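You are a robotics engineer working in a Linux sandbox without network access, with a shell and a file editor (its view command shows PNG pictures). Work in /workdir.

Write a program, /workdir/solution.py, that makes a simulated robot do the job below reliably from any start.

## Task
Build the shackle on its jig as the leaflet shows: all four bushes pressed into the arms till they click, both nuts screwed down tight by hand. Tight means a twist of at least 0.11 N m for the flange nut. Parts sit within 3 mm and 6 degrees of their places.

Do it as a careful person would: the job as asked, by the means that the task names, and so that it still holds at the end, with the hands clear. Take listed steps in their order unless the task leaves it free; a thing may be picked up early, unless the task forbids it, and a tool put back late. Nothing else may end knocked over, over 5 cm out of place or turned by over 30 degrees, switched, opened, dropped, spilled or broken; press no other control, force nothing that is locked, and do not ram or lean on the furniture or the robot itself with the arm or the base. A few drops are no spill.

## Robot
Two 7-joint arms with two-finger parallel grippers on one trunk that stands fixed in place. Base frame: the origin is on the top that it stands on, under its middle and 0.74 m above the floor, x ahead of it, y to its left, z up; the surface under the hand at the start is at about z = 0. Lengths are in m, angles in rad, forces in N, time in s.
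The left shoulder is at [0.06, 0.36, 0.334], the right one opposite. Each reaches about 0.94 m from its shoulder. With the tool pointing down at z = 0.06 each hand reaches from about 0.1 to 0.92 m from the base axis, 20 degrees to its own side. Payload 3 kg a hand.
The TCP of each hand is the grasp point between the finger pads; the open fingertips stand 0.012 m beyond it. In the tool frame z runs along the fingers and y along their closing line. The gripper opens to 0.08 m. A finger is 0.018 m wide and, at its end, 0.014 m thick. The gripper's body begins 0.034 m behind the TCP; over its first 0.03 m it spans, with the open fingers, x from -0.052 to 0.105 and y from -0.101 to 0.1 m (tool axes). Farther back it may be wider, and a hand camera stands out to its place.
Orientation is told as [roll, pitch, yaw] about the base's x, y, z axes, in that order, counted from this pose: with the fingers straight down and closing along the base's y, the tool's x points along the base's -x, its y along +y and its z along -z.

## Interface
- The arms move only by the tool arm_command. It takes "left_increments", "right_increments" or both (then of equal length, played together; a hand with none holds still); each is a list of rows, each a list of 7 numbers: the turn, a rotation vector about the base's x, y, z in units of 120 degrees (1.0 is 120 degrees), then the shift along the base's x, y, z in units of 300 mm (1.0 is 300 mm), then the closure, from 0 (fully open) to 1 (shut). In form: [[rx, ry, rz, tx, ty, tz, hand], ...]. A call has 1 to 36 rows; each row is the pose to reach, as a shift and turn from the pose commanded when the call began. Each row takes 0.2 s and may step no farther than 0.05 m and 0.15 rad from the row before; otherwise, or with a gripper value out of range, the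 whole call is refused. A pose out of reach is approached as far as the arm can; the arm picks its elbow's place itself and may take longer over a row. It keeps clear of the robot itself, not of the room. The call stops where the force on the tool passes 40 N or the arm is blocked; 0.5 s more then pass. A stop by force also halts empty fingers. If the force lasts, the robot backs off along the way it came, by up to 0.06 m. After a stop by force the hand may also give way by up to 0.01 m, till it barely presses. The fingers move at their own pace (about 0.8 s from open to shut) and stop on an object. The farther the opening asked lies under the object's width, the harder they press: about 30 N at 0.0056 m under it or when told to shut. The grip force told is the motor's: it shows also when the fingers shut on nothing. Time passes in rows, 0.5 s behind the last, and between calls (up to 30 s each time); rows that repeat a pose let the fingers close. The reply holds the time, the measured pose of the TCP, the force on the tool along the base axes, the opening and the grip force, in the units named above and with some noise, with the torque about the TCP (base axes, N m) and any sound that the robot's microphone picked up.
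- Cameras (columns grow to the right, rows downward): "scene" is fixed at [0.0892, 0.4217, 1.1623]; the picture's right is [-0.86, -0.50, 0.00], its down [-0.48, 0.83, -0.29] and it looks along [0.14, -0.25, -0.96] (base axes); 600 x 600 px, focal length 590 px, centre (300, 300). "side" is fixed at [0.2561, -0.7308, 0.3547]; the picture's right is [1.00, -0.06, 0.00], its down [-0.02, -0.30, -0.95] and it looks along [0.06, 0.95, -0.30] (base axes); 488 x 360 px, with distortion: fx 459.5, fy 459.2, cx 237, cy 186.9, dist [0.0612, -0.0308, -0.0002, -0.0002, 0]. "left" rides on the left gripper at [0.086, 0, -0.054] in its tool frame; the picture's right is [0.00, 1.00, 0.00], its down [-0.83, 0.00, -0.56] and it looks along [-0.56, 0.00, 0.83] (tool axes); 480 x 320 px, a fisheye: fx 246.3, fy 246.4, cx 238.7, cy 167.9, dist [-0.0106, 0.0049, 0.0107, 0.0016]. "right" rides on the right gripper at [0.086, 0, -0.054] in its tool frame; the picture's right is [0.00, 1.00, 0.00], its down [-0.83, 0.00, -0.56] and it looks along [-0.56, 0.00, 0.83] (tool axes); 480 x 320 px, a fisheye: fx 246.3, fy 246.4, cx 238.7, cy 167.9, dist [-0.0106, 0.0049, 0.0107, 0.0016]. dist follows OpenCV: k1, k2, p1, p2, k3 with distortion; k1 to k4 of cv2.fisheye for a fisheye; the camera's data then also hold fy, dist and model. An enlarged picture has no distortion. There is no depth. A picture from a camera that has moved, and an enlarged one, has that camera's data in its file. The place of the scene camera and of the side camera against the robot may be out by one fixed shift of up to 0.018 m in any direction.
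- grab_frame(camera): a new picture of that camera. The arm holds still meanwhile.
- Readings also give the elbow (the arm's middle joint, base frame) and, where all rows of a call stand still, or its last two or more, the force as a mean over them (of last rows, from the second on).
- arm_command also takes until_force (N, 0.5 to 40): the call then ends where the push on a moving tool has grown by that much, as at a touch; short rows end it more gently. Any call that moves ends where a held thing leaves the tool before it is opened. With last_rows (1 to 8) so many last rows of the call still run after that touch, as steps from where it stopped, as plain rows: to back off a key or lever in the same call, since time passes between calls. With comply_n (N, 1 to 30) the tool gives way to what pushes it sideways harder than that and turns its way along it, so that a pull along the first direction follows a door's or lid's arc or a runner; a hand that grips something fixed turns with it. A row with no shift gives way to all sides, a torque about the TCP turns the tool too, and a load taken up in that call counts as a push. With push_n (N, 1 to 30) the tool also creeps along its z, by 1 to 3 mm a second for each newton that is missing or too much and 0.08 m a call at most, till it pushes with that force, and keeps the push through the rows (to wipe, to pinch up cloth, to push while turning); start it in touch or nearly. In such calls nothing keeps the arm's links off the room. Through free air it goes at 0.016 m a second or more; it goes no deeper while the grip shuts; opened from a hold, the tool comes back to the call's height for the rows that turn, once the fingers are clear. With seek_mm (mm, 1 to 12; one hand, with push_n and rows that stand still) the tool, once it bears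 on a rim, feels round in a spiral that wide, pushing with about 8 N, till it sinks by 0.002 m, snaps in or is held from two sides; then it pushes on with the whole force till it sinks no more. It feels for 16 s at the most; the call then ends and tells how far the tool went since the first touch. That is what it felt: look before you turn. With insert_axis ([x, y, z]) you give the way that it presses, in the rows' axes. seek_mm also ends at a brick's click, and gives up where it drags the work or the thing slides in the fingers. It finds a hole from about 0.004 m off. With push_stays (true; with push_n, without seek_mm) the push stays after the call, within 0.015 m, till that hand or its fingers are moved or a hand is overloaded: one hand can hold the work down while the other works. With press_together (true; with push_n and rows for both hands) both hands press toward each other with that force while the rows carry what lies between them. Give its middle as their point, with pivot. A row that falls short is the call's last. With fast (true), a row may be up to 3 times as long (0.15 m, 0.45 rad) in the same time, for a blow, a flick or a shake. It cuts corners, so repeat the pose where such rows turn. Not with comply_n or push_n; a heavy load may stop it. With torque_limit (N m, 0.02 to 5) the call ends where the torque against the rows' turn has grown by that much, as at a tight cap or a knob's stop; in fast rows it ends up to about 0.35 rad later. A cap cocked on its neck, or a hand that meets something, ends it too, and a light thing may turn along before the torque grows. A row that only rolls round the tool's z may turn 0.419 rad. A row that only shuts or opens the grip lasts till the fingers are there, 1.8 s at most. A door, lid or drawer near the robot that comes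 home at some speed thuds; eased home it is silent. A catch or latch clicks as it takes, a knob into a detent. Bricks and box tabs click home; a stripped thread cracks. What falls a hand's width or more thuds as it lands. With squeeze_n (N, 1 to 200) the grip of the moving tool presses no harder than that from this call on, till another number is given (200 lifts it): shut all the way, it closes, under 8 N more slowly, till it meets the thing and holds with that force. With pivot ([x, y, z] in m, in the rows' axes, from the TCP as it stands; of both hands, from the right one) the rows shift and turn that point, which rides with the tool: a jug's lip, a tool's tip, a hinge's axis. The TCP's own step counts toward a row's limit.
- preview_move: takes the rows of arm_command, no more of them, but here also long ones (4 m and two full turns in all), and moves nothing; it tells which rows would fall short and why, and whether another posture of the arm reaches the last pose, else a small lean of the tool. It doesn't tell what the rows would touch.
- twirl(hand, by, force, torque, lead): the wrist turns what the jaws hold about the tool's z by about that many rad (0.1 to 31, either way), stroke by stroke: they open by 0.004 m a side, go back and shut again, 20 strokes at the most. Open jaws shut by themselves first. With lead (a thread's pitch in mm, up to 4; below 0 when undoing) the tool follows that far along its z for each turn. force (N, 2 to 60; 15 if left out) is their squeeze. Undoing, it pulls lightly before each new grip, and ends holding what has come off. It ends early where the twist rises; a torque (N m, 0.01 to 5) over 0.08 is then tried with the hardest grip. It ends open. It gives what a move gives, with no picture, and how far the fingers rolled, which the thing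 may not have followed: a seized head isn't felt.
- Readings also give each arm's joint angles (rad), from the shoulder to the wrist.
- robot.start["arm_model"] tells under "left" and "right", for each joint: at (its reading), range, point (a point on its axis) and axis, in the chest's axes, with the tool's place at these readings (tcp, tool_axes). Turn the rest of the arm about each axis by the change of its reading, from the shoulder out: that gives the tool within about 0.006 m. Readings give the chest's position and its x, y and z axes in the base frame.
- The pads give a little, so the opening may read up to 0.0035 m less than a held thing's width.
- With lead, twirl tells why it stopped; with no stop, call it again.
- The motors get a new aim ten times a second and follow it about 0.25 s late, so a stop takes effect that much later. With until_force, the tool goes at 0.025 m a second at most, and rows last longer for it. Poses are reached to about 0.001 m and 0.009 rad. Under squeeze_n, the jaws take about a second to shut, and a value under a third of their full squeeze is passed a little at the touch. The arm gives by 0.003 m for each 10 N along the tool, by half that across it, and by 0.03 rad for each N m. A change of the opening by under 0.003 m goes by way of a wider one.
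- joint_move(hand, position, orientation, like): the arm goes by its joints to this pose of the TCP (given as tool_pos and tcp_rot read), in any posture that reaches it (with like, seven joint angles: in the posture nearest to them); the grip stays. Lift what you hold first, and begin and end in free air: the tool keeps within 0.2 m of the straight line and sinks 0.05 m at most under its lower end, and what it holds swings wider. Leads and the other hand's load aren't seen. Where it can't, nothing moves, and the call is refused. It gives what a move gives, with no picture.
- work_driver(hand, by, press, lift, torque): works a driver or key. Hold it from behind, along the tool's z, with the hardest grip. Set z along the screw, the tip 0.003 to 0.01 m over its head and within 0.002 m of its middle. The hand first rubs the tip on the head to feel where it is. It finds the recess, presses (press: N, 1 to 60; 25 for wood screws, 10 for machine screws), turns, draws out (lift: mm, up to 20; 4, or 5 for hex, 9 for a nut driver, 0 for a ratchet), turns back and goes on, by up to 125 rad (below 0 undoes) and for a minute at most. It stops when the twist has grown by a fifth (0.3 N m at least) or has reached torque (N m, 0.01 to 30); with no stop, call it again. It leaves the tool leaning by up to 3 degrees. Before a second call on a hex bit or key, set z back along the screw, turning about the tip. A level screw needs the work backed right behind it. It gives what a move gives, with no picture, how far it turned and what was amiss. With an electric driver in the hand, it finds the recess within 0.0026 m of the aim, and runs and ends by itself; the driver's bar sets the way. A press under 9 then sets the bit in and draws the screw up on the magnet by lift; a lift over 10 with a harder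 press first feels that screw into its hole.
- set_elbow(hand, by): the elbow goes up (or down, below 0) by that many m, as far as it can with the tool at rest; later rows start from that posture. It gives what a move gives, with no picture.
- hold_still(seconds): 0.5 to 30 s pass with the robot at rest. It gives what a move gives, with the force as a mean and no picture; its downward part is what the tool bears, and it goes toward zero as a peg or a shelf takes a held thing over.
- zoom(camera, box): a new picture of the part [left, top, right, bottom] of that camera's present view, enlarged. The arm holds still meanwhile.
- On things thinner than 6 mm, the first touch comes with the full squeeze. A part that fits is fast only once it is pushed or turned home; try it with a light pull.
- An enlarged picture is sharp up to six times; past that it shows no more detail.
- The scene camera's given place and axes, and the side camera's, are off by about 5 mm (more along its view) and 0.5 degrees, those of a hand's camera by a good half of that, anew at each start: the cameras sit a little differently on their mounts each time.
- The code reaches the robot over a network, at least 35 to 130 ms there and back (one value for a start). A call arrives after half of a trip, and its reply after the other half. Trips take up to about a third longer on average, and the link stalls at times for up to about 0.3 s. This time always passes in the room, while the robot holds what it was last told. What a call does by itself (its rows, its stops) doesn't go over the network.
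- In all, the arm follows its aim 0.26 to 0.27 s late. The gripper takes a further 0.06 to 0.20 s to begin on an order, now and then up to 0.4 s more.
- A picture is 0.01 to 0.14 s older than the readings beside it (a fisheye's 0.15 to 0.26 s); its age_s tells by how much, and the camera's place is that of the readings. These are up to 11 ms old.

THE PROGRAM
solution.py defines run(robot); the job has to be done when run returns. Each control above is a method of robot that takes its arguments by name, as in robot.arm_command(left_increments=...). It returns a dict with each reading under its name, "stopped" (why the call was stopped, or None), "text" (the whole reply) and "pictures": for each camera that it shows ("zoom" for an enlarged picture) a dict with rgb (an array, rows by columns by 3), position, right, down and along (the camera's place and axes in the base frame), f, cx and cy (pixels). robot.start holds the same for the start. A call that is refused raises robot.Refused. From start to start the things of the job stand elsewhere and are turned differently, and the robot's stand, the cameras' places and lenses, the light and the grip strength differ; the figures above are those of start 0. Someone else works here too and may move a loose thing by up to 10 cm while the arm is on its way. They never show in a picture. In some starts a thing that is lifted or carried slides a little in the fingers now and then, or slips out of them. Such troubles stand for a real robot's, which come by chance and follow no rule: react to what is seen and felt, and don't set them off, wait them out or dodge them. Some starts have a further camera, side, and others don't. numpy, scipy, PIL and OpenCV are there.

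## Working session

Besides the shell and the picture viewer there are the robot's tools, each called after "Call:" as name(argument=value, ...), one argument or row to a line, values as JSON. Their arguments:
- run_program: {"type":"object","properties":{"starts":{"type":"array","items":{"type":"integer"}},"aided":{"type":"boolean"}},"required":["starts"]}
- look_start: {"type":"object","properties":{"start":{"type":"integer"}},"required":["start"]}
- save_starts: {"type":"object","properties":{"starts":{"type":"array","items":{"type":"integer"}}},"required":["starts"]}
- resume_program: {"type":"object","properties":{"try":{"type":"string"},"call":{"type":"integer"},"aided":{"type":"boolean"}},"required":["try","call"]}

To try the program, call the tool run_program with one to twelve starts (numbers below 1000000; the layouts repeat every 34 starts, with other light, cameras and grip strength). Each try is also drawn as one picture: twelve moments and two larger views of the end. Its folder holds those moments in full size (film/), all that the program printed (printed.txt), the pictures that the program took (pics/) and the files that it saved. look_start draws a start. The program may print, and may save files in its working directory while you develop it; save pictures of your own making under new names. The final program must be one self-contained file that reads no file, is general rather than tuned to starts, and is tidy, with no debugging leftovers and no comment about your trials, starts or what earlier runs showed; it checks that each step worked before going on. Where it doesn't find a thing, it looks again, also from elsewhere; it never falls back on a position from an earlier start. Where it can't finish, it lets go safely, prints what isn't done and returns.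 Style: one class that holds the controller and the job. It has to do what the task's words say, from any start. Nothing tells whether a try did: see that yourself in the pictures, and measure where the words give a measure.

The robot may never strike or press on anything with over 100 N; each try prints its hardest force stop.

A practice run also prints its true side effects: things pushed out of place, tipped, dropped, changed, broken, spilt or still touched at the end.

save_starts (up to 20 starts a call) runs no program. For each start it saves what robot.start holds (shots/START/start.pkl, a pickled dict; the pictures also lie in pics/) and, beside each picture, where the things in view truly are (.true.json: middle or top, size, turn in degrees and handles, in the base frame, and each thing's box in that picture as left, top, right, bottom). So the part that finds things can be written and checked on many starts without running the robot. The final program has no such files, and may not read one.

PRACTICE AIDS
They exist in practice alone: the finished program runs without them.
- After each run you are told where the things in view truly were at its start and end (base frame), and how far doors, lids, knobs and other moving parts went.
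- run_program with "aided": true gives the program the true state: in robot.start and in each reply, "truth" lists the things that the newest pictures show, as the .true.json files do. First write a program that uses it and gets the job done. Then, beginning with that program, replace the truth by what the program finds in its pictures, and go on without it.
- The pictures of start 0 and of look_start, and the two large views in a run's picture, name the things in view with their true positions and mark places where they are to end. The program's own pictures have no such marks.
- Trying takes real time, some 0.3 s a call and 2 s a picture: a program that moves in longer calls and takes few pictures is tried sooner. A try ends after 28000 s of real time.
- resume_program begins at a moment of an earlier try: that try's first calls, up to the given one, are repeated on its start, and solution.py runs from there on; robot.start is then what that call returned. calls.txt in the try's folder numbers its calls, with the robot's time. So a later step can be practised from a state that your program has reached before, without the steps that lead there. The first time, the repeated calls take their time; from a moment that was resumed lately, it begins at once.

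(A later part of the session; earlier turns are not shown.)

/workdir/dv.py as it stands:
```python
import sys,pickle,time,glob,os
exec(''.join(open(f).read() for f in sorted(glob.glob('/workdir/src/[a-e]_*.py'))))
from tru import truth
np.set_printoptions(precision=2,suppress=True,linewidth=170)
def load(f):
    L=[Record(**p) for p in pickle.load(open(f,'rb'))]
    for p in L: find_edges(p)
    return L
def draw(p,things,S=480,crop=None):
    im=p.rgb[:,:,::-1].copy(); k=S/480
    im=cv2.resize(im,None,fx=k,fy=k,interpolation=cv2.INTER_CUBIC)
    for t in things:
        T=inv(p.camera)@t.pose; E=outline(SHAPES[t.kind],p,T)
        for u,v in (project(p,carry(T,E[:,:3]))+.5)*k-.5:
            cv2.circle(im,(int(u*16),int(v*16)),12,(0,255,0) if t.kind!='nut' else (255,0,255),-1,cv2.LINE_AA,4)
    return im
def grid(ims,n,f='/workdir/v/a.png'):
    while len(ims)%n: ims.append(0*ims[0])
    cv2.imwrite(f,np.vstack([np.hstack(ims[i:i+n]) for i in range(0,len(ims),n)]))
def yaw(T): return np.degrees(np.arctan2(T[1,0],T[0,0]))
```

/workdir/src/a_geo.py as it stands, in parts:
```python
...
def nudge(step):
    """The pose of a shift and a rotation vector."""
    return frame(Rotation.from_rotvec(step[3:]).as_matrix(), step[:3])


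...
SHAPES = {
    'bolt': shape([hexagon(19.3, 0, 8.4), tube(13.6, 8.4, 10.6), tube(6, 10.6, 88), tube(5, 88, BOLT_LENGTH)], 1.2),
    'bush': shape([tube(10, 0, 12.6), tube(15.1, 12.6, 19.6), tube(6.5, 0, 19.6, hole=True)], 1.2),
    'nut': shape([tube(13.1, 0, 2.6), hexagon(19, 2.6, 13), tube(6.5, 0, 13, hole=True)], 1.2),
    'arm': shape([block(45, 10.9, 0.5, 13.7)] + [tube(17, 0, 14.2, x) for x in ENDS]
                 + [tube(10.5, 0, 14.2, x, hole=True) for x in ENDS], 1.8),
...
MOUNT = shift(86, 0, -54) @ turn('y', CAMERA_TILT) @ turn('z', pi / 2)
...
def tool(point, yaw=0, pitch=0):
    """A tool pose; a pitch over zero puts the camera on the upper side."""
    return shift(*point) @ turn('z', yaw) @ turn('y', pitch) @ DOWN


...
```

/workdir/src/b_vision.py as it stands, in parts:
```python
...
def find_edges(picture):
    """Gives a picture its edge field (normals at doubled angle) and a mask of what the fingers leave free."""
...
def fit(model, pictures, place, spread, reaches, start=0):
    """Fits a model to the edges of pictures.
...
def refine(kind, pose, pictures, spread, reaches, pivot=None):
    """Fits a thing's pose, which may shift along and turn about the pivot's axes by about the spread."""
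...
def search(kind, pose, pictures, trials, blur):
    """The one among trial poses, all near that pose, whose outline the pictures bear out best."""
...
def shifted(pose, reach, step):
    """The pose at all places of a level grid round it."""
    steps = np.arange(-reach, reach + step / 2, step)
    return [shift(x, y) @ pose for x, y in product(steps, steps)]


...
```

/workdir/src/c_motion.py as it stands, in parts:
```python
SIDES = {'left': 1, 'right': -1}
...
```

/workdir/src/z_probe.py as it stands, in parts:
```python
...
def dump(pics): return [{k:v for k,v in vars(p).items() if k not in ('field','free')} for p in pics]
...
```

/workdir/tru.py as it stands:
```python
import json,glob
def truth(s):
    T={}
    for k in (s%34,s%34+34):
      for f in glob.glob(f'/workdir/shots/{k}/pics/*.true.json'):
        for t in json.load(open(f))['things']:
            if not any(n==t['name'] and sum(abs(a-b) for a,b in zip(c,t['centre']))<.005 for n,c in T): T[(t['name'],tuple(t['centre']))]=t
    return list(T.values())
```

Call:
run_program(
  starts=[34,35,3,6,7,11,16,19,23,25,27,29],
  aided=true,
)

```text
start 34: the program ran to its end; ended at 94 s after 61 calls; force stops 0; side effects: none; picture: runs/011_start34/film.png
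truly, at the start (base frame, m): shackle arm middle [0.403, 0.456, 0.027], turned -92.0 degrees; shackle arm middle [0.284, -0.064, 0.027], turned -92.0 degrees; shackle bolt middle [0.255, 0.61, 0.046], turned -13.0 degrees; shackle bolt middle [0.317, 0.356, 0.058], turned 56.0 degrees; twin spacer middle [0.242, 0.066, 0.011], turned 178.0 degrees; flanged bush middle [0.187, 0.478, 0.01], turned 59.0 degrees; flanged bush middle [0.287, 0.409, 0.022], turned -175.0 degrees; flanged bush middle [0.126, -0.169, 0.022], turned -158.0 degrees; flanged bush middle [0.265, -0.234, 0.01], turned 128.0 degrees; flange nut middle [0.289, 0.195, 0.019], turned -30.0 degrees; flange nut middle [0.092, 0.008, 0.014], turned 139.0 degrees; bolt kit board middle [0.331, 0.458, 0.01], turned -92.0 degrees; leaflet middle [0.646, 0.277, 0.133], turned -92.0 degrees; spacer kit board middle [0.212, -0.062, 0.01], turned -92.0 degrees
truly, at the end (base frame, m): shackle arm middle [0.403, 0.456, 0.027], turned -92.0 degrees; shackle arm middle [0.284, -0.064, 0.027], turned -92.0 degrees; shackle bolt middle [0.255, 0.61, 0.046], turned -13.0 degrees; shackle bolt middle [0.317, 0.356, 0.058], turned 56.0 degrees; twin spacer middle [0.242, 0.066, 0.011], turned 178.0 degrees; flanged bush middle [0.187, 0.478, 0.01], turned 59.0 degrees; flanged bush middle [0.287, 0.409, 0.022], turned -175.0 degrees; flanged bush middle [0.126, -0.169, 0.022], turned -158.0 degrees; flanged bush middle [0.265, -0.234, 0.01], turned 128.0 degrees; flange nut middle [0.289, 0.195, 0.019], turned -30.0 degrees; flange nut middle [0.092, 0.008, 0.014], turned 139.0 degrees; bolt kit board middle [0.331, 0.458, 0.01], turned -92.0 degrees; leaflet middle [0.646, 0.277, 0.133], turned -92.0 degrees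; spacer kit board middle [0.212, -0.062, 0.01], turned -92.0 degrees
right 8 [300.12 199.83  -0.  ] [ 0.2  0.4 -2. ] 0.48
left 8 [300.26 199.82  -0.  ] [-0.8  1.9 -2.3] 0.52
93.8 13 525.5

start 35: the program ran to its end; ended at 91 s after 61 calls; force stops 0; side effects: none; picture: runs/011_start35/film.png
truly, at the start (base frame, m): shackle arm middle [0.359, 0.311, 0.027], turned -87.0 degrees; shackle arm middle [0.361, -0.224, 0.027], turned -69.0 degrees; shackle bolt middle [0.372, 0.15, 0.046], turned -71.0 degrees; shackle bolt middle [0.381, 0.026, 0.046], turned 106.0 degrees; twin spacer middle [0.225, -0.013, 0.022], turned 135.0 degrees; flanged bush middle [0.138, 0.452, 0.01], turned 97.0 degrees; flanged bush middle [0.264, 0.319, 0.022], turned -128.0 degrees; flanged bush middle [0.252, -0.208, 0.022], turned -153.0 degrees; flanged bush middle [0.263, -0.366, 0.022], turned 67.0 degrees; flange nut middle [0.156, 0.254, 0.007], turned 125.0 degrees; flange nut middle [0.355, -0.072, 0.007], turned -178.0 degrees; leaflet middle [0.553, 0.148, 0.133], turned -93.0 degrees; bolt kit board middle [0.287, 0.306, 0.01], turned -87.0 degrees
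truly, at the end (base frame, m): shackle arm middle [0.359, 0.311, 0.027], turned -87.0 degrees; shackle arm middle [0.361, -0.224, 0.027], turned -69.0 degrees; shackle bolt middle [0.372, 0.15, 0.046], turned -71.0 degrees; shackle bolt middle [0.381, 0.026, 0.046], turned 106.0 degrees; twin spacer middle [0.225, -0.013, 0.022], turned 135.0 degrees; flanged bush middle [0.138, 0.452, 0.01], turned 97.0 degrees; flanged bush middle [0.264, 0.319, 0.022], turned -128.0 degrees; flanged bush middle [0.252, -0.208, 0.022], turned -153.0 degrees; flanged bush middle [0.263, -0.366, 0.022], turned 67.0 degrees; flange nut middle [0.156, 0.254, 0.007], turned 125.0 degrees; flange nut middle [0.355, -0.072, 0.007], turned -178.0 degrees; bolt kit board middle [0.287, 0.306, 0.01], turned -87.0 degrees; leaflet middle [0.553, 0.148, 0.133], turned -93.0 degrees; spacer kit board middle [0.294, -0.25, 0.01], turned -69.0 degrees
right 8 [249.89  49.99   0.  ] [ 1.  -2.2 -1.1] 0.5
left 8 [250.05  50.18   0.  ] [ 2.2 -4.5 -1.2] 0.44
90.8 13 524.2

start 3: the program ran to its end; ended at 93 s after 64 calls; force stops 0; side effects: none; picture: runs/011_start3/film.png
truly, at the start (base frame, m): shackle arm middle [0.407, 0.2, 0.027], turned -94.0 degrees; shackle arm middle [0.428, -0.404, 0.027], turned -100.0 degrees; shackle bolt middle [0.359, 0.088, 0.058], turned 62.0 degrees; shackle bolt middle [0.206, -0.077, 0.046], turned 179.0 degrees; twin spacer middle [0.234, -0.221, 0.011], turned -24.0 degrees; flanged bush middle [0.296, 0.343, 0.012], turned -128.0 degrees; flanged bush middle [0.212, 0.272, 0.01], turned -17.0 degrees; flanged bush middle [0.345, -0.423, 0.022], turned 173.0 degrees; flanged bush middle [0.341, -0.477, 0.022], turned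 -2.0 degrees; flange nut middle [0.144, 0.141, 0.007], turned 55.0 degrees; flange nut middle [0.396, -0.319, 0.019], turned -106.0 degrees; leaflet middle [0.602, 0.001, 0.133], turned -82.0 degrees; bolt kit board middle [0.335, 0.204, 0.01], turned -94.0 degrees; spacer kit board middle [0.357, -0.391, 0.01], turned -100.0 degrees
truly, at the end (base frame, m): shackle arm middle [0.407, 0.2, 0.027], turned -94.0 degrees; shackle arm middle [0.428, -0.404, 0.027], turned -100.0 degrees; shackle bolt middle [0.359, 0.088, 0.058], turned 62.0 degrees; shackle bolt middle [0.206, -0.077, 0.046], turned 179.0 degrees; twin spacer middle [0.234, -0.221, 0.011], turned -24.0 degrees; flanged bush middle [0.296, 0.343, 0.012], turned -128.0 degrees; flanged bush middle [0.212, 0.272, 0.01], turned -17.0 degrees; flanged bush middle [0.345, -0.423, 0.022], turned 173.0 degrees; flanged bush middle [0.341, -0.477, 0.022], turned -2.0 degrees; flange nut middle [0.144, 0.141, 0.007], turned 55.0 degrees; flange nut middle [0.396, -0.319, 0.019], turned -106.0 degrees; spacer kit board middle [0.357, -0.391, 0.01], turned -100.0 degrees; bolt kit board middle [0.335, 0.204, 0.01], turned -94.0 degrees; leaflet middle [0.602, 0.001, 0.133], turned -82.0 degrees
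right 8 [299.98 -99.87  -0.  ] [-0.9 -0.5 -2. ] 0.48
left 8 [ 300.01 -100.03   -0.  ] [ 3.1 -0.2 -1.3] 0.53
92.6 13 523.1

start 6: the program ran to its end; ended at 92 s after 68 calls; force stops 0; side effects: none; picture: runs/011_start6/film.png
truly, at the start (base frame, m): shackle arm middle [0.444, 0.134, 0.027], turned -95.0 degrees; shackle arm middle [0.349, -0.371, 0.027], turned -73.0 degrees; shackle bolt middle [0.157, -0.076, 0.046], turned -118.0 degrees; shackle bolt middle [0.346, 0.318, 0.01], turned 149.0 degrees; twin spacer middle [0.389, -0.141, 0.018], turned -47.0 degrees; flanged bush middle [0.207, 0.311, 0.01], turned -93.0 degrees; flanged bush middle [0.2, 0.153, 0.01], turned 85.0 degrees; flanged bush middle [0.238, -0.425, 0.022], turned -7.0 degrees; flanged bush middle [0.23, -0.587, 0.01], turned 96.0 degrees; flange nut middle [0.116, 0.068, 0.007], turned 166.0 degrees; flange nut middle [0.251, -0.364, 0.019], turned -120.0 degrees; leaflet middle [0.625, -0.125, 0.133], turned -88.0 degrees; spacer kit board middle [0.281, -0.392, 0.01], turned -73.0 degrees; bolt kit board middle [0.372, 0.141, 0.01], turned -95.0 degrees
truly, at the end (base frame, m): shackle arm middle [0.444, 0.134, 0.027], turned -95.0 degrees; shackle arm middle [0.349, -0.371, 0.027], turned -73.0 degrees; shackle bolt middle [0.157, -0.076, 0.046], turned -118.0 degrees; shackle bolt middle [0.346, 0.318, 0.01], turned 149.0 degrees; twin spacer middle [0.389, -0.141, 0.018], turned -47.0 degrees; flanged bush middle [0.207, 0.311, 0.01], turned -93.0 degrees; flanged bush middle [0.2, 0.153, 0.01], turned 85.0 degrees; flanged bush middle [0.238, -0.425, 0.022], turned -7.0 degrees; flanged bush middle [0.23, -0.587, 0.01], turned 96.0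 degrees; flange nut middle [0.116, 0.068, 0.007], turned 166.0 degrees; flange nut middle [0.251, -0.364, 0.019], turned -120.0 degrees; bolt kit board middle [0.372, 0.141, 0.01], turned -95.0 degrees; spacer kit board middle [0.281, -0.392, 0.01], turned -73.0 degrees; leaflet middle [0.625, -0.125, 0.133], turned -88.0 degrees
right 8 [ 300.05 -100.01   -0.  ] [ 1.3  0.5 -1.7] 0.56
left 8 [300.13 -99.54  -0.  ] [ 0.7  1.8 -2.3] 0.39
91.6 15 525.5

start 7: the program ran to its end; ended at 99 s after 68 calls; force stops 0; side effects: none; picture: runs/011_start7/film.png
truly, at the start (base frame, m): shackle arm middle [0.435, 0.369, 0.027], turned -91.0 degrees; shackle arm middle [0.397, -0.16, 0.027], turned -90.0 degrees; shackle bolt middle [0.257, 0.22, 0.046], turned -97.0 degrees; shackle bolt middle [0.36, 0.544, 0.01], turned 3.0 degrees; twin spacer middle [0.461, -0.074, 0.011], turned 102.0 degrees; flanged bush middle [0.25, 0.523, 0.01], turned 156.0 degrees; flanged bush middle [0.291, 0.382, 0.022], turned -91.0 degrees; flanged bush middle [0.178, -0.17, 0.01], turned 114.0 degrees; flanged bush middle [0.22, -0.224, 0.022], turned -132.0 degrees; flange nut middle [0.239, 0.358, 0.013], turned 151.0 degrees; flange nut middle [0.286, 0.011, 0.019], turned -79.0 degrees; leaflet middle [0.634, 0.08, 0.133], turned -91.0 degrees; bolt kit board middle [0.363, 0.37, 0.01], turned -91.0 degrees; spacer kit board middle [0.325, -0.16, 0.01], turned -90.0 degrees
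truly, at the end (base frame, m): shackle arm middle [0.435, 0.369, 0.027], turned -91.0 degrees; shackle arm middle [0.397, -0.16, 0.027], turned -90.0 degrees; shackle bolt middle [0.257, 0.22, 0.046], turned -97.0 degrees; shackle bolt middle [0.36, 0.544, 0.01], turned 3.0 degrees; twin spacer middle [0.461, -0.074, 0.011], turned 102.0 degrees; flanged bush middle [0.25, 0.523, 0.01], turned 156.0 degrees; flanged bush middle [0.291, 0.382, 0.022], turned -91.0 degrees; flanged bush middle [0.178, -0.17, 0.01], turned 114.0 degrees; flanged bush middle [0.22, -0.224, 0.022], turned -132.0 degrees; flange nut middle [0.239, 0.358, 0.013], turned 151.0 degrees; flange nut middle [0.286, 0.011, 0.019], turned -79.0 degrees; spacer kit board middle [0.325, -0.16, 0.01], turned -90.0 degrees; bolt kit board middle [0.363, 0.37, 0.01], turned -91.0 degrees; leaflet middle [0.634, 0.08, 0.133], turned -91.0 degrees
right 8 [300.15  99.75  -0.  ] [ 1.8 -1.5 -3. ] 0.45
left 8 [300.7  100.62  -0.  ] [ 0.8 -3.6 -2. ] 0.39
98.5 13 525.5

start 11: the program ran to its end; ended at 99 s after 67 calls; force stops 0; side effects: none; picture: runs/011_start11/film.png
truly, at the start (base frame, m): shackle arm middle [0.445, 0.357, 0.027], turned -89.0 degrees; shackle arm middle [0.366, -0.167, 0.027], turned -70.0 degrees; shackle bolt middle [0.185, 0.241, 0.046], turned 51.0 degrees; shackle bolt middle [0.379, 0.368, 0.058], turned 119.0 degrees; twin spacer middle [0.388, 0.116, 0.018], turned -146.0 degrees; flanged bush middle [0.318, 0.41, 0.022], turned 0.0 degrees; flanged bush middle [0.23, 0.381, 0.014], turned 92.0 degrees; flanged bush middle [0.255, -0.168, 0.022], turned -37.0 degrees; flanged bush middle [0.27, -0.258, 0.022], turned 109.0 degrees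; flange nut middle [0.277, 0.312, 0.019], turned -116.0 degrees; flange nut middle [0.148, 0.13, 0.007], turned -26.0 degrees; leaflet middle [0.614, -0.016, 0.133], turned -93.0 degrees; bolt kit board middle [0.373, 0.356, 0.01], turned -89.0 degrees
truly, at the end (base frame, m): shackle arm middle [0.445, 0.357, 0.027], turned -89.0 degrees; shackle arm middle [0.366, -0.167, 0.027], turned -70.0 degrees; shackle bolt middle [0.185, 0.241, 0.046], turned 51.0 degrees; shackle bolt middle [0.379, 0.368, 0.058], turned 119.0 degrees; twin spacer middle [0.388, 0.116, 0.018], turned -146.0 degrees; flanged bush middle [0.318, 0.41, 0.022], turned 0.0 degrees; flanged bush middle [0.23, 0.381, 0.014], turned 92.0 degrees; flanged bush middle [0.255, -0.168, 0.022], turned -37.0 degrees; flanged bush middle [0.27, -0.258, 0.022], turned 109.0 degrees; flange nut middle [0.277, 0.312, 0.019], turned -116.0 degrees; flange nut middle [0.148, 0.13, 0.007], turned -26.0 degrees; bolt kit board middle [0.373, 0.356, 0.01], turned -89.0 degrees; spacer kit board middle [0.299, -0.192, 0.01], turned -70.0 degrees; leaflet middle [0.614, -0.016, 0.133], turned -93.0 degrees
right 8 [299.99  99.74   0.  ] [-1.5 -0.5  7.4] 0.51
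left 8 [300.01  99.51  -0.  ] [1.5 1.7 0.6] 0.48
98.7 15 522.1

start 16: the program ran to its end; ended at 85 s after 66 calls; force stops 0; side effects: none; picture: runs/011_start16/film.png
truly, at the start (base frame, m): shackle arm middle [0.441, 0.062, 0.027], turned -84.0 degrees; shackle arm middle [0.429, -0.488, 0.027], turned -82.0 degrees; shackle bolt middle [0.309, 0.094, 0.058], turned -178.0 degrees; shackle bolt middle [0.165, 0.175, 0.046], turned -35.0 degrees; twin spacer middle [0.306, -0.504, 0.023], turned 159.0 degrees; flanged bush middle [0.316, 0.179, 0.01], turned -25.0 degrees; flanged bush middle [0.156, 0.07, 0.01], turned 43.0 degrees; flanged bush middle [0.169, -0.43, 0.01], turned -84.0 degrees; flanged bush middle [0.269, -0.605, 0.022], turned 12.0 degrees; flange nut middle [0.342, 0.02, 0.019], turned -72.0 degrees; flange nut middle [0.256, -0.388, 0.014], turned 65.0 degrees; leaflet middle [0.65, -0.168, 0.133], turned -91.0 degrees; spacer kit board middle [0.358, -0.498, 0.01], turned -82.0 degrees; bolt kit board middle [0.37, 0.055, 0.01], turned -84.0 degrees
truly, at the end (base frame, m): shackle arm middle [0.441, 0.062, 0.027], turned -84.0 degrees; shackle arm middle [0.429, -0.488, 0.027], turned -82.0 degrees; shackle bolt middle [0.309, 0.094, 0.058], turned -178.0 degrees; shackle bolt middle [0.165, 0.175, 0.046], turned -35.0 degrees; twin spacer middle [0.306, -0.504, 0.023], turned 159.0 degrees; flanged bush middle [0.316, 0.179, 0.01], turned -25.0 degrees; flanged bush middle [0.156, 0.07, 0.01], turned 43.0 degrees; flanged bush middle [0.169, -0.43, 0.01], turned -84.0 degrees; flanged bush middle [0.269, -0.605, 0.022], turned 12.0 degrees; flange nut middle [0.342, 0.02, 0.019], turned -72.0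 degrees; flange nut middle [0.256, -0.388, 0.014], turned 65.0 degrees; bolt kit board middle [0.37, 0.055, 0.01], turned -84.0 degrees; spacer kit board middle [0.358, -0.498, 0.01], turned -82.0 degrees; leaflet middle [0.65, -0.168, 0.133], turned -91.0 degrees
right 8 [ 300.25 -200.04    0.  ] [ 2.1 -1.4 -2.4] 0.49
left 8 [ 299.82 -199.94    0.  ] [1.3 1.4 0.1] 0.5
84.6 12 524.2

start 19: the program ran to its end; ended at 98 s after 66 calls; force stops 0; side effects: none; picture: runs/011_start19/film.png
truly, at the start (base frame, m): shackle arm middle [0.391, 0.347, 0.027], turned -79.0 degrees; shackle arm middle [0.409, -0.169, 0.027], turned -76.0 degrees; shackle bolt middle [0.319, 0.497, 0.046], turned 55.0 degrees; shackle bolt middle [0.31, 0.098, 0.058], turned 55.0 degrees; twin spacer middle [0.429, 0.089, 0.011], turned 16.0 degrees; flanged bush middle [0.189, 0.339, 0.014], turned -66.0 degrees; flanged bush middle [0.246, 0.297, 0.022], turned 158.0 degrees; flanged bush middle [0.268, -0.187, 0.022], turned -70.0 degrees; flanged bush middle [0.189, -0.285, 0.01], turned 18.0 degrees; flange nut middle [0.194, 0.166, 0.007], turned 65.0 degrees; flange nut middle [0.191, 0.11, 0.007], turned 164.0 degrees; leaflet middle [0.633, 0.134, 0.133], turned -95.0 degrees; spacer kit board middle [0.339, -0.187, 0.01], turned -76.0 degrees; bolt kit board middle [0.321, 0.333, 0.01], turned -79.0 degrees
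truly, at the end (base frame, m): shackle arm middle [0.391, 0.347, 0.027], turned -79.0 degrees; shackle arm middle [0.409, -0.169, 0.027], turned -76.0 degrees; shackle bolt middle [0.319, 0.497, 0.046], turned 55.0 degrees; shackle bolt middle [0.31, 0.098, 0.058], turned 55.0 degrees; twin spacer middle [0.429, 0.089, 0.011], turned 16.0 degrees; flanged bush middle [0.189, 0.339, 0.014], turned -66.0 degrees; flanged bush middle [0.246, 0.297, 0.022], turned 158.0 degrees; flanged bush middle [0.268, -0.187, 0.022], turned -70.0 degrees; flanged bush middle [0.189, -0.285, 0.01], turned 18.0 degrees; flange nut middle [0.194, 0.166, 0.007], turned 65.0 degrees; flange nut middle [0.191, 0.11, 0.007], turned 164.0 degrees; bolt kit board middle [0.321, 0.333, 0.01], turned -79.0 degrees; spacer kit board middle [0.339, -0.187, 0.01], turned -76.0 degrees; leaflet middle [0.633, 0.134, 0.133], turned -95.0 degrees
right 8 [300.12 100.01  -0.  ] [ 0.1 -1.1 -4. ] 0.42
left 8 [299.95  99.96   0.  ] [-1.5  1.1 -1.1] 0.49
97.8 13 524.2

start 23: the program ran to its end; ended at 88 s after 61 calls; force stops 0; side effects: none; picture: runs/011_start23/film.png
truly, at the start (base frame, m): shackle arm middle [0.444, 0.168, 0.027], turned -91.0 degrees; shackle arm middle [0.426, -0.38, 0.027], turned -97.0 degrees; shackle bolt middle [0.176, -0.107, 0.01], turned -53.0 degrees; shackle bolt middle [0.296, -0.114, 0.058], turned 59.0 degrees; twin spacer middle [0.227, -0.293, 0.018], turned 149.0 degrees; flanged bush middle [0.343, 0.204, 0.022], turned -92.0 degrees; flanged bush middle [0.154, 0.177, 0.01], turned -27.0 degrees; flanged bush middle [0.32, -0.348, 0.022], turned 63.0 degrees; flanged bush middle [0.351, -0.419, 0.022], turned -63.0 degrees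; flange nut middle [0.275, 0.079, 0.019], turned 102.0 degrees; flange nut middle [0.17, -0.149, 0.007], turned 135.0 degrees; spacer kit board middle [0.355, -0.371, 0.01], turned -97.0 degrees; leaflet middle [0.626, -0.208, 0.133], turned -98.0 degrees; bolt kit board middle [0.372, 0.17, 0.01], turned -91.0 degrees
truly, at the end (base frame, m): shackle arm middle [0.444, 0.168, 0.027], turned -91.0 degrees; shackle arm middle [0.426, -0.38, 0.027], turned -97.0 degrees; shackle bolt middle [0.176, -0.107, 0.01], turned -53.0 degrees; shackle bolt middle [0.296, -0.114, 0.058], turned 59.0 degrees; twin spacer middle [0.227, -0.293, 0.018], turned 149.0 degrees; flanged bush middle [0.343, 0.204, 0.022], turned -92.0 degrees; flanged bush middle [0.154, 0.177, 0.01], turned -27.0 degrees; flanged bush middle [0.32, -0.348, 0.022], turned 63.0 degrees; flanged bush middle [0.351, -0.419, 0.022], turned -63.0 degrees; flange nut middle [0.275, 0.079, 0.019], turned 102.0 degrees; flange nut middle [0.17, -0.149, 0.007], turned 135.0 degrees; spacer kit board middle [0.355, -0.371, 0.01], turned -97.0 degrees; bolt kit board middle [0.372, 0.17, 0.01], turned -91.0 degrees; leaflet middle [0.626, -0.208, 0.133], turned -98.0 degrees
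right 8 [300.2  -99.32  -0.  ] [-0.2  1.5 -1.3] 0.4
left 8 [ 300.07 -100.09    0.  ] [-0.  -2.7  0.5] 0.5
87.9 12 525.5

start 25: the program ran to its end; ended at 90 s after 65 calls; force stops 0; side effects: none; picture: runs/011_start25/film.png
truly, at the start (base frame, m): shackle arm middle [0.298, 0.148, 0.027], turned -86.0 degrees; shackle arm middle [0.395, -0.31, 0.027], turned -58.0 degrees; shackle bolt middle [0.393, -0.001, 0.046], turned 36.0 degrees; shackle bolt middle [0.465, 0.012, 0.046], turned -103.0 degrees; twin spacer middle [0.263, -0.105, 0.022], turned 23.0 degrees; flanged bush middle [0.209, 0.254, 0.022], turned 41.0 degrees; flanged bush middle [0.088, 0.16, 0.01], turned -150.0 degrees; flanged bush middle [0.332, -0.322, 0.022], turned 47.0 degrees; flanged bush middle [0.277, -0.457, 0.022], turned 37.0 degrees; flange nut middle [0.214, 0.033, 0.019], turned -17.0 degrees; flange nut middle [0.187, -0.261, 0.007], turned -137.0 degrees; leaflet middle [0.647, -0.097, 0.133], turned -92.0 degrees; spacer kit board middle [0.334, -0.348, 0.01], turned -58.0 degrees
truly, at the end (base frame, m): shackle arm middle [0.298, 0.148, 0.027], turned -86.0 degrees; shackle arm middle [0.395, -0.31, 0.027], turned -58.0 degrees; shackle bolt middle [0.393, -0.001, 0.046], turned 36.0 degrees; shackle bolt middle [0.465, 0.012, 0.046], turned -103.0 degrees; twin spacer middle [0.263, -0.105, 0.022], turned 23.0 degrees; flanged bush middle [0.209, 0.254, 0.022], turned 41.0 degrees; flanged bush middle [0.088, 0.16, 0.01], turned -150.0 degrees; flanged bush middle [0.332, -0.322, 0.022], turned 47.0 degrees; flanged bush middle [0.277, -0.457, 0.022], turned 37.0 degrees; flange nut middle [0.214, 0.033, 0.019], turned -17.0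 degrees; flange nut middle [0.187, -0.261, 0.007], turned -137.0 degrees; bolt kit board middle [0.226, 0.143, 0.01], turned -86.0 degrees; spacer kit board middle [0.334, -0.348, 0.01], turned -58.0 degrees; leaflet middle [0.647, -0.097, 0.133], turned -92.0 degrees
right 8 [ 300.02 -100.12   -0.  ] [-0.1  0.9 -2. ] 0.51
left 8 [ 299.79 -100.15   -0.  ] [-1.5 -2.  -4.1] 0.38
89.8 14 525.5

start 27: the program ran to its end; ended at 93 s after 66 calls; force stops 0; side effects: none; picture: runs/011_start27/film.png
truly, at the start (base frame, m): shackle arm middle [0.425, 0.135, 0.027], turned -88.0 degrees; shackle arm middle [0.404, -0.345, 0.027], turned -87.0 degrees; shackle bolt middle [0.228, 0.038, 0.046], turned 101.0 degrees; shackle bolt middle [0.174, -0.15, 0.046], turned 91.0 degrees; twin spacer middle [0.356, -0.499, 0.012], turned 170.0 degrees; flanged bush middle [0.266, 0.172, 0.022], turned -14.0 degrees; flanged bush middle [0.164, 0.125, 0.01], turned 81.0 degrees; flanged bush middle [0.174, -0.373, 0.01], turned -11.0 degrees; flanged bush middle [0.219, -0.526, 0.01], turned -20.0 degrees; flange nut middle [0.348, 0.035, 0.019], turned -137.0 degrees; flange nut middle [0.088, -0.166, 0.007], turned -118.0 degrees; leaflet middle [0.647, -0.189, 0.133], turned -92.0 degrees; spacer kit board middle [0.332, -0.348, 0.01], turned -87.0 degrees
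truly, at the end (base frame, m): shackle arm middle [0.425, 0.135, 0.027], turned -88.0 degrees; shackle arm middle [0.404, -0.345, 0.027], turned -87.0 degrees; shackle bolt middle [0.228, 0.038, 0.046], turned 101.0 degrees; shackle bolt middle [0.174, -0.15, 0.046], turned 91.0 degrees; twin spacer middle [0.356, -0.499, 0.012], turned 170.0 degrees; flanged bush middle [0.266, 0.172, 0.022], turned -14.0 degrees; flanged bush middle [0.164, 0.125, 0.01], turned 81.0 degrees; flanged bush middle [0.174, -0.373, 0.01], turned -11.0 degrees; flanged bush middle [0.219, -0.526, 0.01], turned -20.0 degrees; flange nut middle [0.348, 0.035, 0.019], turned -137.0 degrees; flange nut middle [0.088, -0.166, 0.007], turned -118.0 degrees; bolt kit board middle [0.353, 0.132, 0.01], turned -88.0 degrees; spacer kit board middle [0.332, -0.348, 0.01], turned -87.0 degrees; leaflet middle [0.647, -0.189, 0.133], turned -92.0 degrees
right 8 [ 300.14 -100.08   -0.  ] [-1.8 -1.1  3.6] 0.52
left 8 [299.9  -99.96  -0.  ] [ 0.7 -1.6 -2.3] 0.45
92.2 14 525.5

start 29: the program ran to its end; ended at 97 s after 62 calls; force stops 0; side effects: none; picture: runs/011_start29/film.png
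truly, at the start (base frame, m): shackle arm middle [0.377, 0.35, 0.027], turned -114.0 degrees; shackle arm middle [0.444, -0.146, 0.027], turned -87.0 degrees; shackle bolt middle [0.392, 0.226, 0.046], turned 97.0 degrees; shackle bolt middle [0.37, 0.466, 0.058], turned 132.0 degrees; twin spacer middle [0.204, 0.098, 0.011], turned 98.0 degrees; flanged bush middle [0.308, 0.498, 0.022], turned 15.0 degrees; flanged bush middle [0.307, 0.412, 0.022], turned -79.0 degrees; flanged bush middle [0.169, -0.211, 0.01], turned 148.0 degrees; flanged bush middle [0.28, -0.235, 0.022], turned -88.0 degrees; flange nut middle [0.248, 0.341, 0.019], turned 30.0 degrees; flange nut middle [0.247, -0.096, 0.014], turned 59.0 degrees; leaflet middle [0.633, 0.156, 0.133], turned -84.0 degrees; spacer kit board middle [0.372, -0.15, 0.01], turned -87.0 degrees; bolt kit board middle [0.311, 0.379, 0.01], turned -114.0 degrees
truly, at the end (base frame, m): shackle arm middle [0.377, 0.35, 0.027], turned -114.0 degrees; shackle arm middle [0.444, -0.146, 0.027], turned -87.0 degrees; shackle bolt middle [0.392, 0.226, 0.046], turned 97.0 degrees; shackle bolt middle [0.37, 0.466, 0.058], turned 132.0 degrees; twin spacer middle [0.204, 0.098, 0.011], turned 98.0 degrees; flanged bush middle [0.308, 0.498, 0.022], turned 15.0 degrees; flanged bush middle [0.307, 0.412, 0.022], turned -79.0 degrees; flanged bush middle [0.169, -0.211, 0.01], turned 148.0 degrees; flanged bush middle [0.28, -0.235, 0.022], turned -88.0 degrees; flange nut middle [0.248, 0.341, 0.019], turned 30.0 degrees; flange nut middle [0.247, -0.096, 0.014], turned 59.0 degrees; spacer kit board middle [0.372, -0.15, 0.01], turned -87.0 degrees; bolt kit board middle [0.311, 0.379, 0.01], turned -114.0 degrees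; leaflet middle [0.633, 0.156, 0.133], turned -84.0 degrees
right 8 [300.07  99.88  -0.  ] [-1.5 -2.  -3.9] 0.44
left 8 [299.83 100.1    0.  ] [-0.2  0.5 -2.5] 0.35
96.4 14 522.1
```

```bash
cd /workdir
cat > t3.py <<'EOF'
from dv import *
ims=[]
for s,h in ((7,'left'),(23,'right'),(29,'left'),(6,'left'),(11,'left'),(3,'left')):
    M,J,T,cal=pickle.load(open(f'runs/011_start{s}/cal.pkl','rb'))
    P=[Record(**p) for p in cal[h]]
    for p in P: find_edges(p); p.camera=p.tool@M[h]
    out=[]
    for p in P:
        r=refine('jig',J[h],[p],(1,1,1e-3,1e-5,1e-5,1e-5),(2,1,.7,.5)); out.append('(%.1f %.1f|%.2f)'%(*(r.pose-J[h])[:2,3],r.clear))
    print(s,h,*out,round(P[0].f),round(P[0].faint,3))
    if s==7: ims=[draw(p,[Record(kind='jig',pose=J[h])]) for p in P[:6]]
grid(ims,3)
EOF
python3 t3.py; sed -n 30,50p runs/011_start7/calls.txt | tr '\n' ' '
```

```text
7 left (0.0 0.0|0.48) (0.0 -0.2|0.56) (-0.3 0.1|0.41) (-0.2 -0.7|0.36) (-0.2 0.1|0.44) (0.0 0.1|0.34) (0.1 0.6|0.44) (-0.1 -0.4|0.32) 846 0.021
23 right (-0.0 -0.7|0.55) (-0.1 -0.8|0.42) (-0.2 0.3|0.57) (-0.1 -1.0|0.56) (-0.0 -0.0|0.44) (0.1 -0.8|0.56) (0.0 -0.1|0.51) (-0.1 0.3|0.38) 1122 0.02
29 left (0.0 0.1|0.38) (-0.0 -0.5|0.44) (-0.1 0.4|0.37) (0.1 0.3|0.34) (0.2 0.0|0.34) (0.1 -0.3|0.34) (0.0 0.2|0.36) (-0.0 0.0|0.35) 850 0.021
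6 left (0.0 -0.0|0.58) (-0.1 -0.9|0.53) (-0.2 0.3|0.52) (-0.1 -0.2|0.44) (-0.4 -0.8|0.57) (-0.1 0.7|0.32) (-0.0 0.4|0.51) (-0.4 -1.0|0.40) 878 0.02
11 left (-0.0 0.1|0.52) (0.1 -0.3|0.56) (-0.2 0.4|0.46) (-0.2 0.3|0.57) (-0.0 -0.1|0.53) (0.3 -0.1|0.56) (0.0 0.5|0.43) (-0.6 0.0|0.48) 848 0.016
3 left (0.0 -0.1|0.51) (0.1 -0.2|0.51) (-0.0 0.0|0.59) (-0.1 -0.2|0.55) (-0.1 -0.0|0.59) (0.0 0.0|0.50) (0.1 0.2|0.52) (-0.0 0.1|0.56) 882 0.019
30 26.9 s zoom 31 29.4 s arm_command 32 29.5 s zoom 33 29.6 s zoom 34 29.8 s zoom 35 29.9 s zoom 36 39.3 s arm_command 37 45.4 s arm_command 38 49.0 s arm_command 39 50.0 s arm_command 40 50.1 s zoom 41 50.2 s zoom 42 54.2 s arm_command 43 55.2 s arm_command 44 55.3 s zoom 45 55.5 s zoom 46 59.5 s arm_command 47 60.5 s arm_command 48 60.5 s zoom 49 60.7 s zoom 50 65.1 s arm_command 
```

View /workdir/v/a.png

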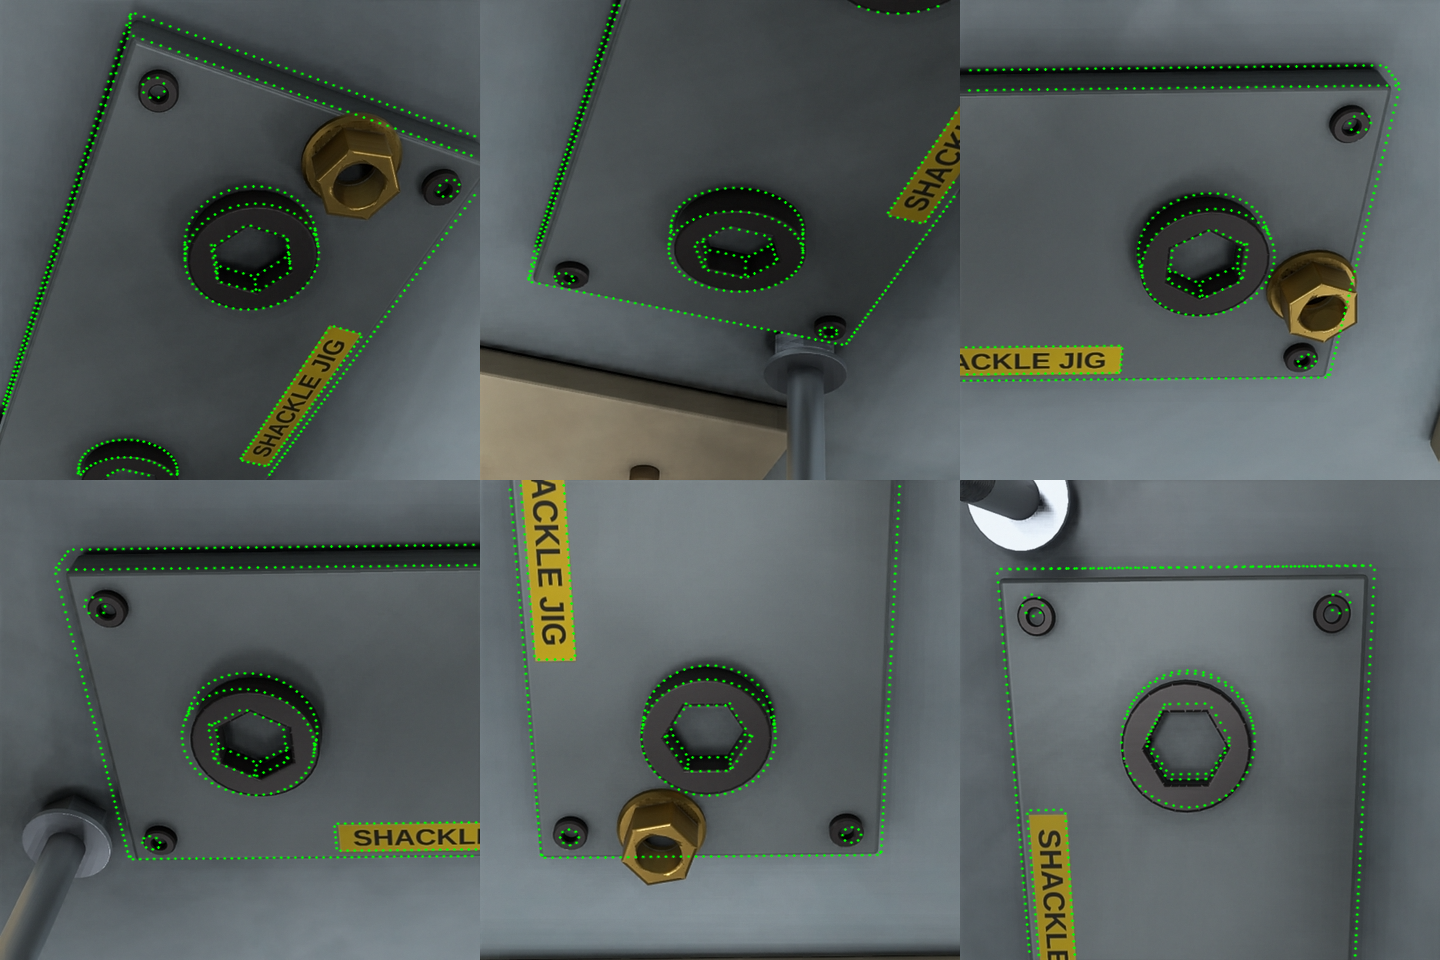

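```bash
cd /workdir && python3 - <<'EOF'
from tru import *
import collections
for s in range(34):
    d=collections.defaultdict(list)
    for t in truth(s):
        if t['tilt'] in (0,180): d[t['name']].append([round(1000*x) for x in t['size']])
    print(s,*[f"{k.split()[-1][:2]}{v[0]}".replace(' ','') for k,v in sorted(d.items()) if 'leaf' not in k and 'board' not in k],end=' ; ' if s%2==0 else '\n')
EOF
```

```text
0 nu[26,25,13] bu[30,29,20] ar[146,34,14] bo[27,27,92] sp[136,25,22] ; 1 nu[26,25,13] bu[30,29,20] ar[146,34,14] bo[27,27,92]
2 nu[26,25,13] bu[30,29,20] ar[146,34,14] bo[27,27,92] sp[136,25,22] ; 3 nu[26,25,13] bu[30,29,20] ar[146,34,14] bo[27,27,92] sp[136,25,22]
4 nu[26,25,13] bu[30,29,20] ar[146,34,14] bo[27,27,92] ; 5 nu[26,25,13] bu[30,29,20] ar[146,34,14] bo[27,27,92] sp[136,25,22]
6 nu[26,25,13] bu[30,29,20] ar[146,34,14] bo[27,27,92] ; 7 nu[26,25,13] bu[30,29,20] ar[146,34,14] bo[27,27,92] sp[136,25,22]
8 nu[26,25,13] bu[30,29,20] ar[146,34,14] bo[27,27,92] sp[136,25,22] ; 9 nu[26,25,13] bu[30,29,20] ar[146,34,14] bo[27,27,92]
10 nu[26,25,13] bu[30,29,20] ar[146,34,14] bo[27,27,92] ; 11 nu[26,25,13] bu[30,29,20] ar[146,34,14] bo[27,27,92]
12 nu[26,25,13] bu[30,29,20] ar[146,34,14] bo[27,27,92] sp[136,25,22] ; 13 nu[26,25,13] bu[30,29,20] ar[146,34,14] bo[27,27,92] sp[136,25,22]
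14 nu[26,25,13] bu[30,29,20] ar[146,34,14] bo[27,27,92] ; 15 nu[26,25,13] bu[30,29,20] ar[146,34,14] bo[27,27,92]
16 nu[26,25,13] bu[30,29,20] ar[146,34,14] bo[27,27,92] sp[136,25,22] ; 17 nu[26,25,13] bu[30,29,20] ar[146,34,14] bo[27,27,92] sp[136,25,22]
18 nu[26,25,13] bu[30,29,20] ar[146,34,14] bo[27,27,92] ; 19 nu[26,25,13] bu[30,29,20] ar[146,34,14] bo[27,27,92] sp[136,25,22]
20 nu[26,25,13] bu[30,29,20] ar[146,34,14] bo[27,27,92] ; 21 nu[26,25,13] bu[30,29,20] ar[146,34,14] bo[27,27,92]
22 nu[26,25,13] bu[30,29,20] ar[146,34,14] bo[27,27,92] sp[136,25,22] ; 23 nu[26,25,13] bu[30,29,20] ar[146,34,14] bo[27,27,92]
24 nu[26,25,13] bu[30,29,20] ar[146,34,14] bo[27,27,92] ; 25 nu[26,25,13] bu[30,29,20] ar[146,34,14] bo[27,27,92]
26 nu[26,25,13] bu[30,29,20] ar[146,34,14] bo[27,27,92] ; 27 nu[26,25,13] bu[30,29,20] ar[146,34,14] bo[27,27,92]
28 nu[26,25,13] bu[30,29,20] ar[146,34,14] bo[27,27,92] sp[136,25,22] ; 29 nu[26,25,13] bu[30,29,20] ar[146,34,14] bo[27,27,92] sp[136,25,22]
30 nu[26,25,13] bu[30,29,20] ar[146,34,14] bo[27,27,92] sp[136,25,22] ; 31 nu[26,25,13] bu[30,29,20] ar[146,34,14] bo[27,27,92]
32 nu[26,25,13] bu[30,29,20] ar[146,34,14] bo[27,27,92] sp[136,25,22] ; 33 nu[26,25,13] bu[30,29,20] ar[146,34,14] bo[27,27,92] sp[136,25,22]
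```

```bash
cd /workdir && cat > t3.py <<'EOF'
from dv import *
def calib(P,jig):
    seen=np.array([inv(p.camera)@search('jig',jig,[p],shifted(jig,16,1.3),0.9) for p in P])
    spots=[np.r_[x,0,15,1] for x in (-60,60)]*(len(P)//2)
    spread=np.array((5,5,0.01,1e-5,1e-5,0.02,3,3,3,0.005,0.005,0.005))
    def place(values):
        mount, pose = MOUNT @ nudge(values[6:]), jig @ nudge(values[:6])
        return np.array([inv(picture.tool @ mount) @ pose for picture in P])
    def miss(x):
        a,b=(np.einsum('nij,nj->ni',T,spots) for T in (place(x*spread),seen))
        return np.r_[(500*(a[:,:2]/a[:,2:3]-b[:,:2]/b[:,2:3])).ravel(),x]
    rough=least_squares(miss,0*spread,loss='soft_l1').x*spread
    v,c,_=fit(SHAPES['jig'],P,place,spread,(3,2.5,2,1.5,1,1,.7,.5,.5),rough)
    return MOUNT@nudge(v[6:]),jig@nudge(v[:6]),rough,v,c
for s in (34,35,3,6,7,11,16,19,23,25,27,29):
    M,J,T,cal=pickle.load(open(f'runs/011_start{s}/cal.pkl','rb'))
    for h in SIDES:
        P=[Record(**p) for p in cal[h]]
        for p in P: find_edges(p)
        t=time.time(); M[h],J[h],r,v,c=calib(P,T[0]['pose']); t=time.time()-t
        for p in P: p.camera=p.tool@M[h]
        e=[(refine('jig',J[h],[p],(1,1,1e-3,1e-5,1e-5,1e-5),(1.5,.7,.5)).pose-J[h])[:2,3] for p in P]
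        print(s,h[0],J[h][:2,3],yaw(J[h]).round(2),r[6:9].round(1),v[6:9].round(1),np.degrees(v[9:]).round(1),'%.2f max %.2f t %.1f'%(c,np.abs(e).max(),t))
    pickle.dump((M,J,T,cal),open(f'runs/011_start{s}/cal2.pkl','wb'))
EOF
python3 t3.py
```

```text
34 l [300.21 199.8 ] 90.51 [ 0.2  1.6 -3.7] [-1.1  2.2 -2.5] [0.1 0.3 0.1] 0.52 max 0.36 t 0.9
34 r [299.98 199.81] 90.39 [ 0.9  2.  -2.8] [ 1.9  1.5 -3.4] [-0.1 -0.2 -0.2] 0.53 max 0.27 t 0.7
35 l [249.72  49.9 ] 89.94 [ 1.9 -4.2 -2.5] [ 1.8 -3.9 -3.1] [ 0.2  0.1 -0. ] 0.49 max 0.48 t 0.7
35 r [249.86  49.99] 90.01 [-0.1 -1.1 -1.9] [ 0.8 -2.  -1.2] [-0.  -0.1 -0. ] 0.49 max 0.24 t 0.9
3 l [ 300.01 -100.03] 89.57 [ 3.5 -0.9 -0.7] [ 3.  -0.2 -1.2] [0.2 0.3 0.1] 0.53 max 0.19 t 0.8
3 r [299.98 -99.87] 89.75 [-0.4 -0.7 -2.9] [-0.9 -0.5 -2. ] [ 0.1 -0.   0.1] 0.48 max 0.29 t 0.9
6 l [ 299.95 -100.15] 90.15 [ 0.6  2.4 -6.7] [-0.2  3.3 -5.4] [0.1 0.2 0.1] 0.46 max 0.40 t 1.1
6 r [ 300.02 -100.01] 90.06 [ 1.3  1.  -2.3] [ 1.2  1.  -2. ] [-0.1  0.2  0.1] 0.57 max 0.18 t 1.1
7 l [299.99  99.74] 90.3 [ 0.1 -0.3 -9.3] [ 0.4 -0.9 -7.3] [0.  0.1 0.2] 0.52 max 0.43 t 0.9
7 r [300.02  99.74] 90.22 [ 0.4  0.4 -4. ] [ 1.8 -0.9 -4.3] [-0.3 -0.3 -0.3] 0.53 max 0.27 t 1.1
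11 l [299.94  99.72] 89.74 [1.2 3.9 1.1] [1.7 2.6 0.1] [-0.3  0.   0. ] 0.48 max 0.71 t 1.0
11 r [300.    99.74] 89.94 [-1.9  0.4  9.4] [-1.8 -0.4  7.5] [ 0. -0.  0.] 0.51 max 0.30 t 1.0
16 l [ 299.82 -199.99] 90.04 [1.5 1.6 0.1] [ 1.4  1.6 -0.1] [-0.1  0.1  0. ] 0.49 max 0.28 t 0.9
16 r [ 299.84 -200.  ] 89.93 [ 2.1 -0.5 -3.2] [ 1.9 -1.  -4.9] [0.  0.2 0. ] 0.55 max 0.28 t 0.8
19 l [299.94  99.96] 89.95 [-1.7  1.4 -2.3] [-1.5  1.  -1.1] [ 0.1 -0.1 -0.1] 0.49 max 0.20 t 0.9
19 r [299.77  99.98] 89.56 [-0.9 -1.2 -6.6] [-0.1 -0.6 -5.9] [ 0.1 -0.1 -0.1] 0.48 max 0.58 t 1.0
23 l [ 300.08 -100.08] 90.07 [-0.2 -2.6  0.6] [ 0.  -2.7  0.5] [ 0.1 -0.  -0. ] 0.50 max 0.35 t 1.6
23 r [ 300.01 -100.08] 90.05 [ 0.8  3.5 -5.9] [ 0.9  3.6 -5.6] [0.  0.1 0.1] 0.52 max 0.51 t 0.8
25 l [ 299.92 -100.3 ] 90.07 [-1.5 -2.3 -6.4] [-2.5 -1.1 -5.9] [0.4 0.1 0.2] 0.40 max 0.29 t 0.9
25 r [ 300.02 -100.13] 90.32 [-1.5  1.3 -1.9] [-0.1  0.9 -2. ] [ 0.  -0.3 -0.2] 0.51 max 0.29 t 0.8
27 l [299.71 -99.98] 89.94 [ 0.9 -1.5 -2.1] [ 1.4 -1.9 -2.2] [ 0.1 -0.1 -0. ] 0.46 max 0.55 t 0.7
27 r [ 300.16 -100.08] 89.91 [-1.5  0.8  2.9] [-1.7 -1.3  4.1] [-0.3  0.1  0.3] 0.54 max 0.28 t 0.8
29 l [300.17  99.79] 90.23 [ -1.1  -0.7 -12.6] [ -1.3   0.6 -10.4] [0.1 0.  0.1] 0.51 max 0.40 t 1.1
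29 r [299.79  99.85] 89.76 [-1.4 -1.  -4.8] [-0.9 -1.2 -5.7] [-0.  -0.2 -0.1] 0.55 max 0.33 t 0.8
```

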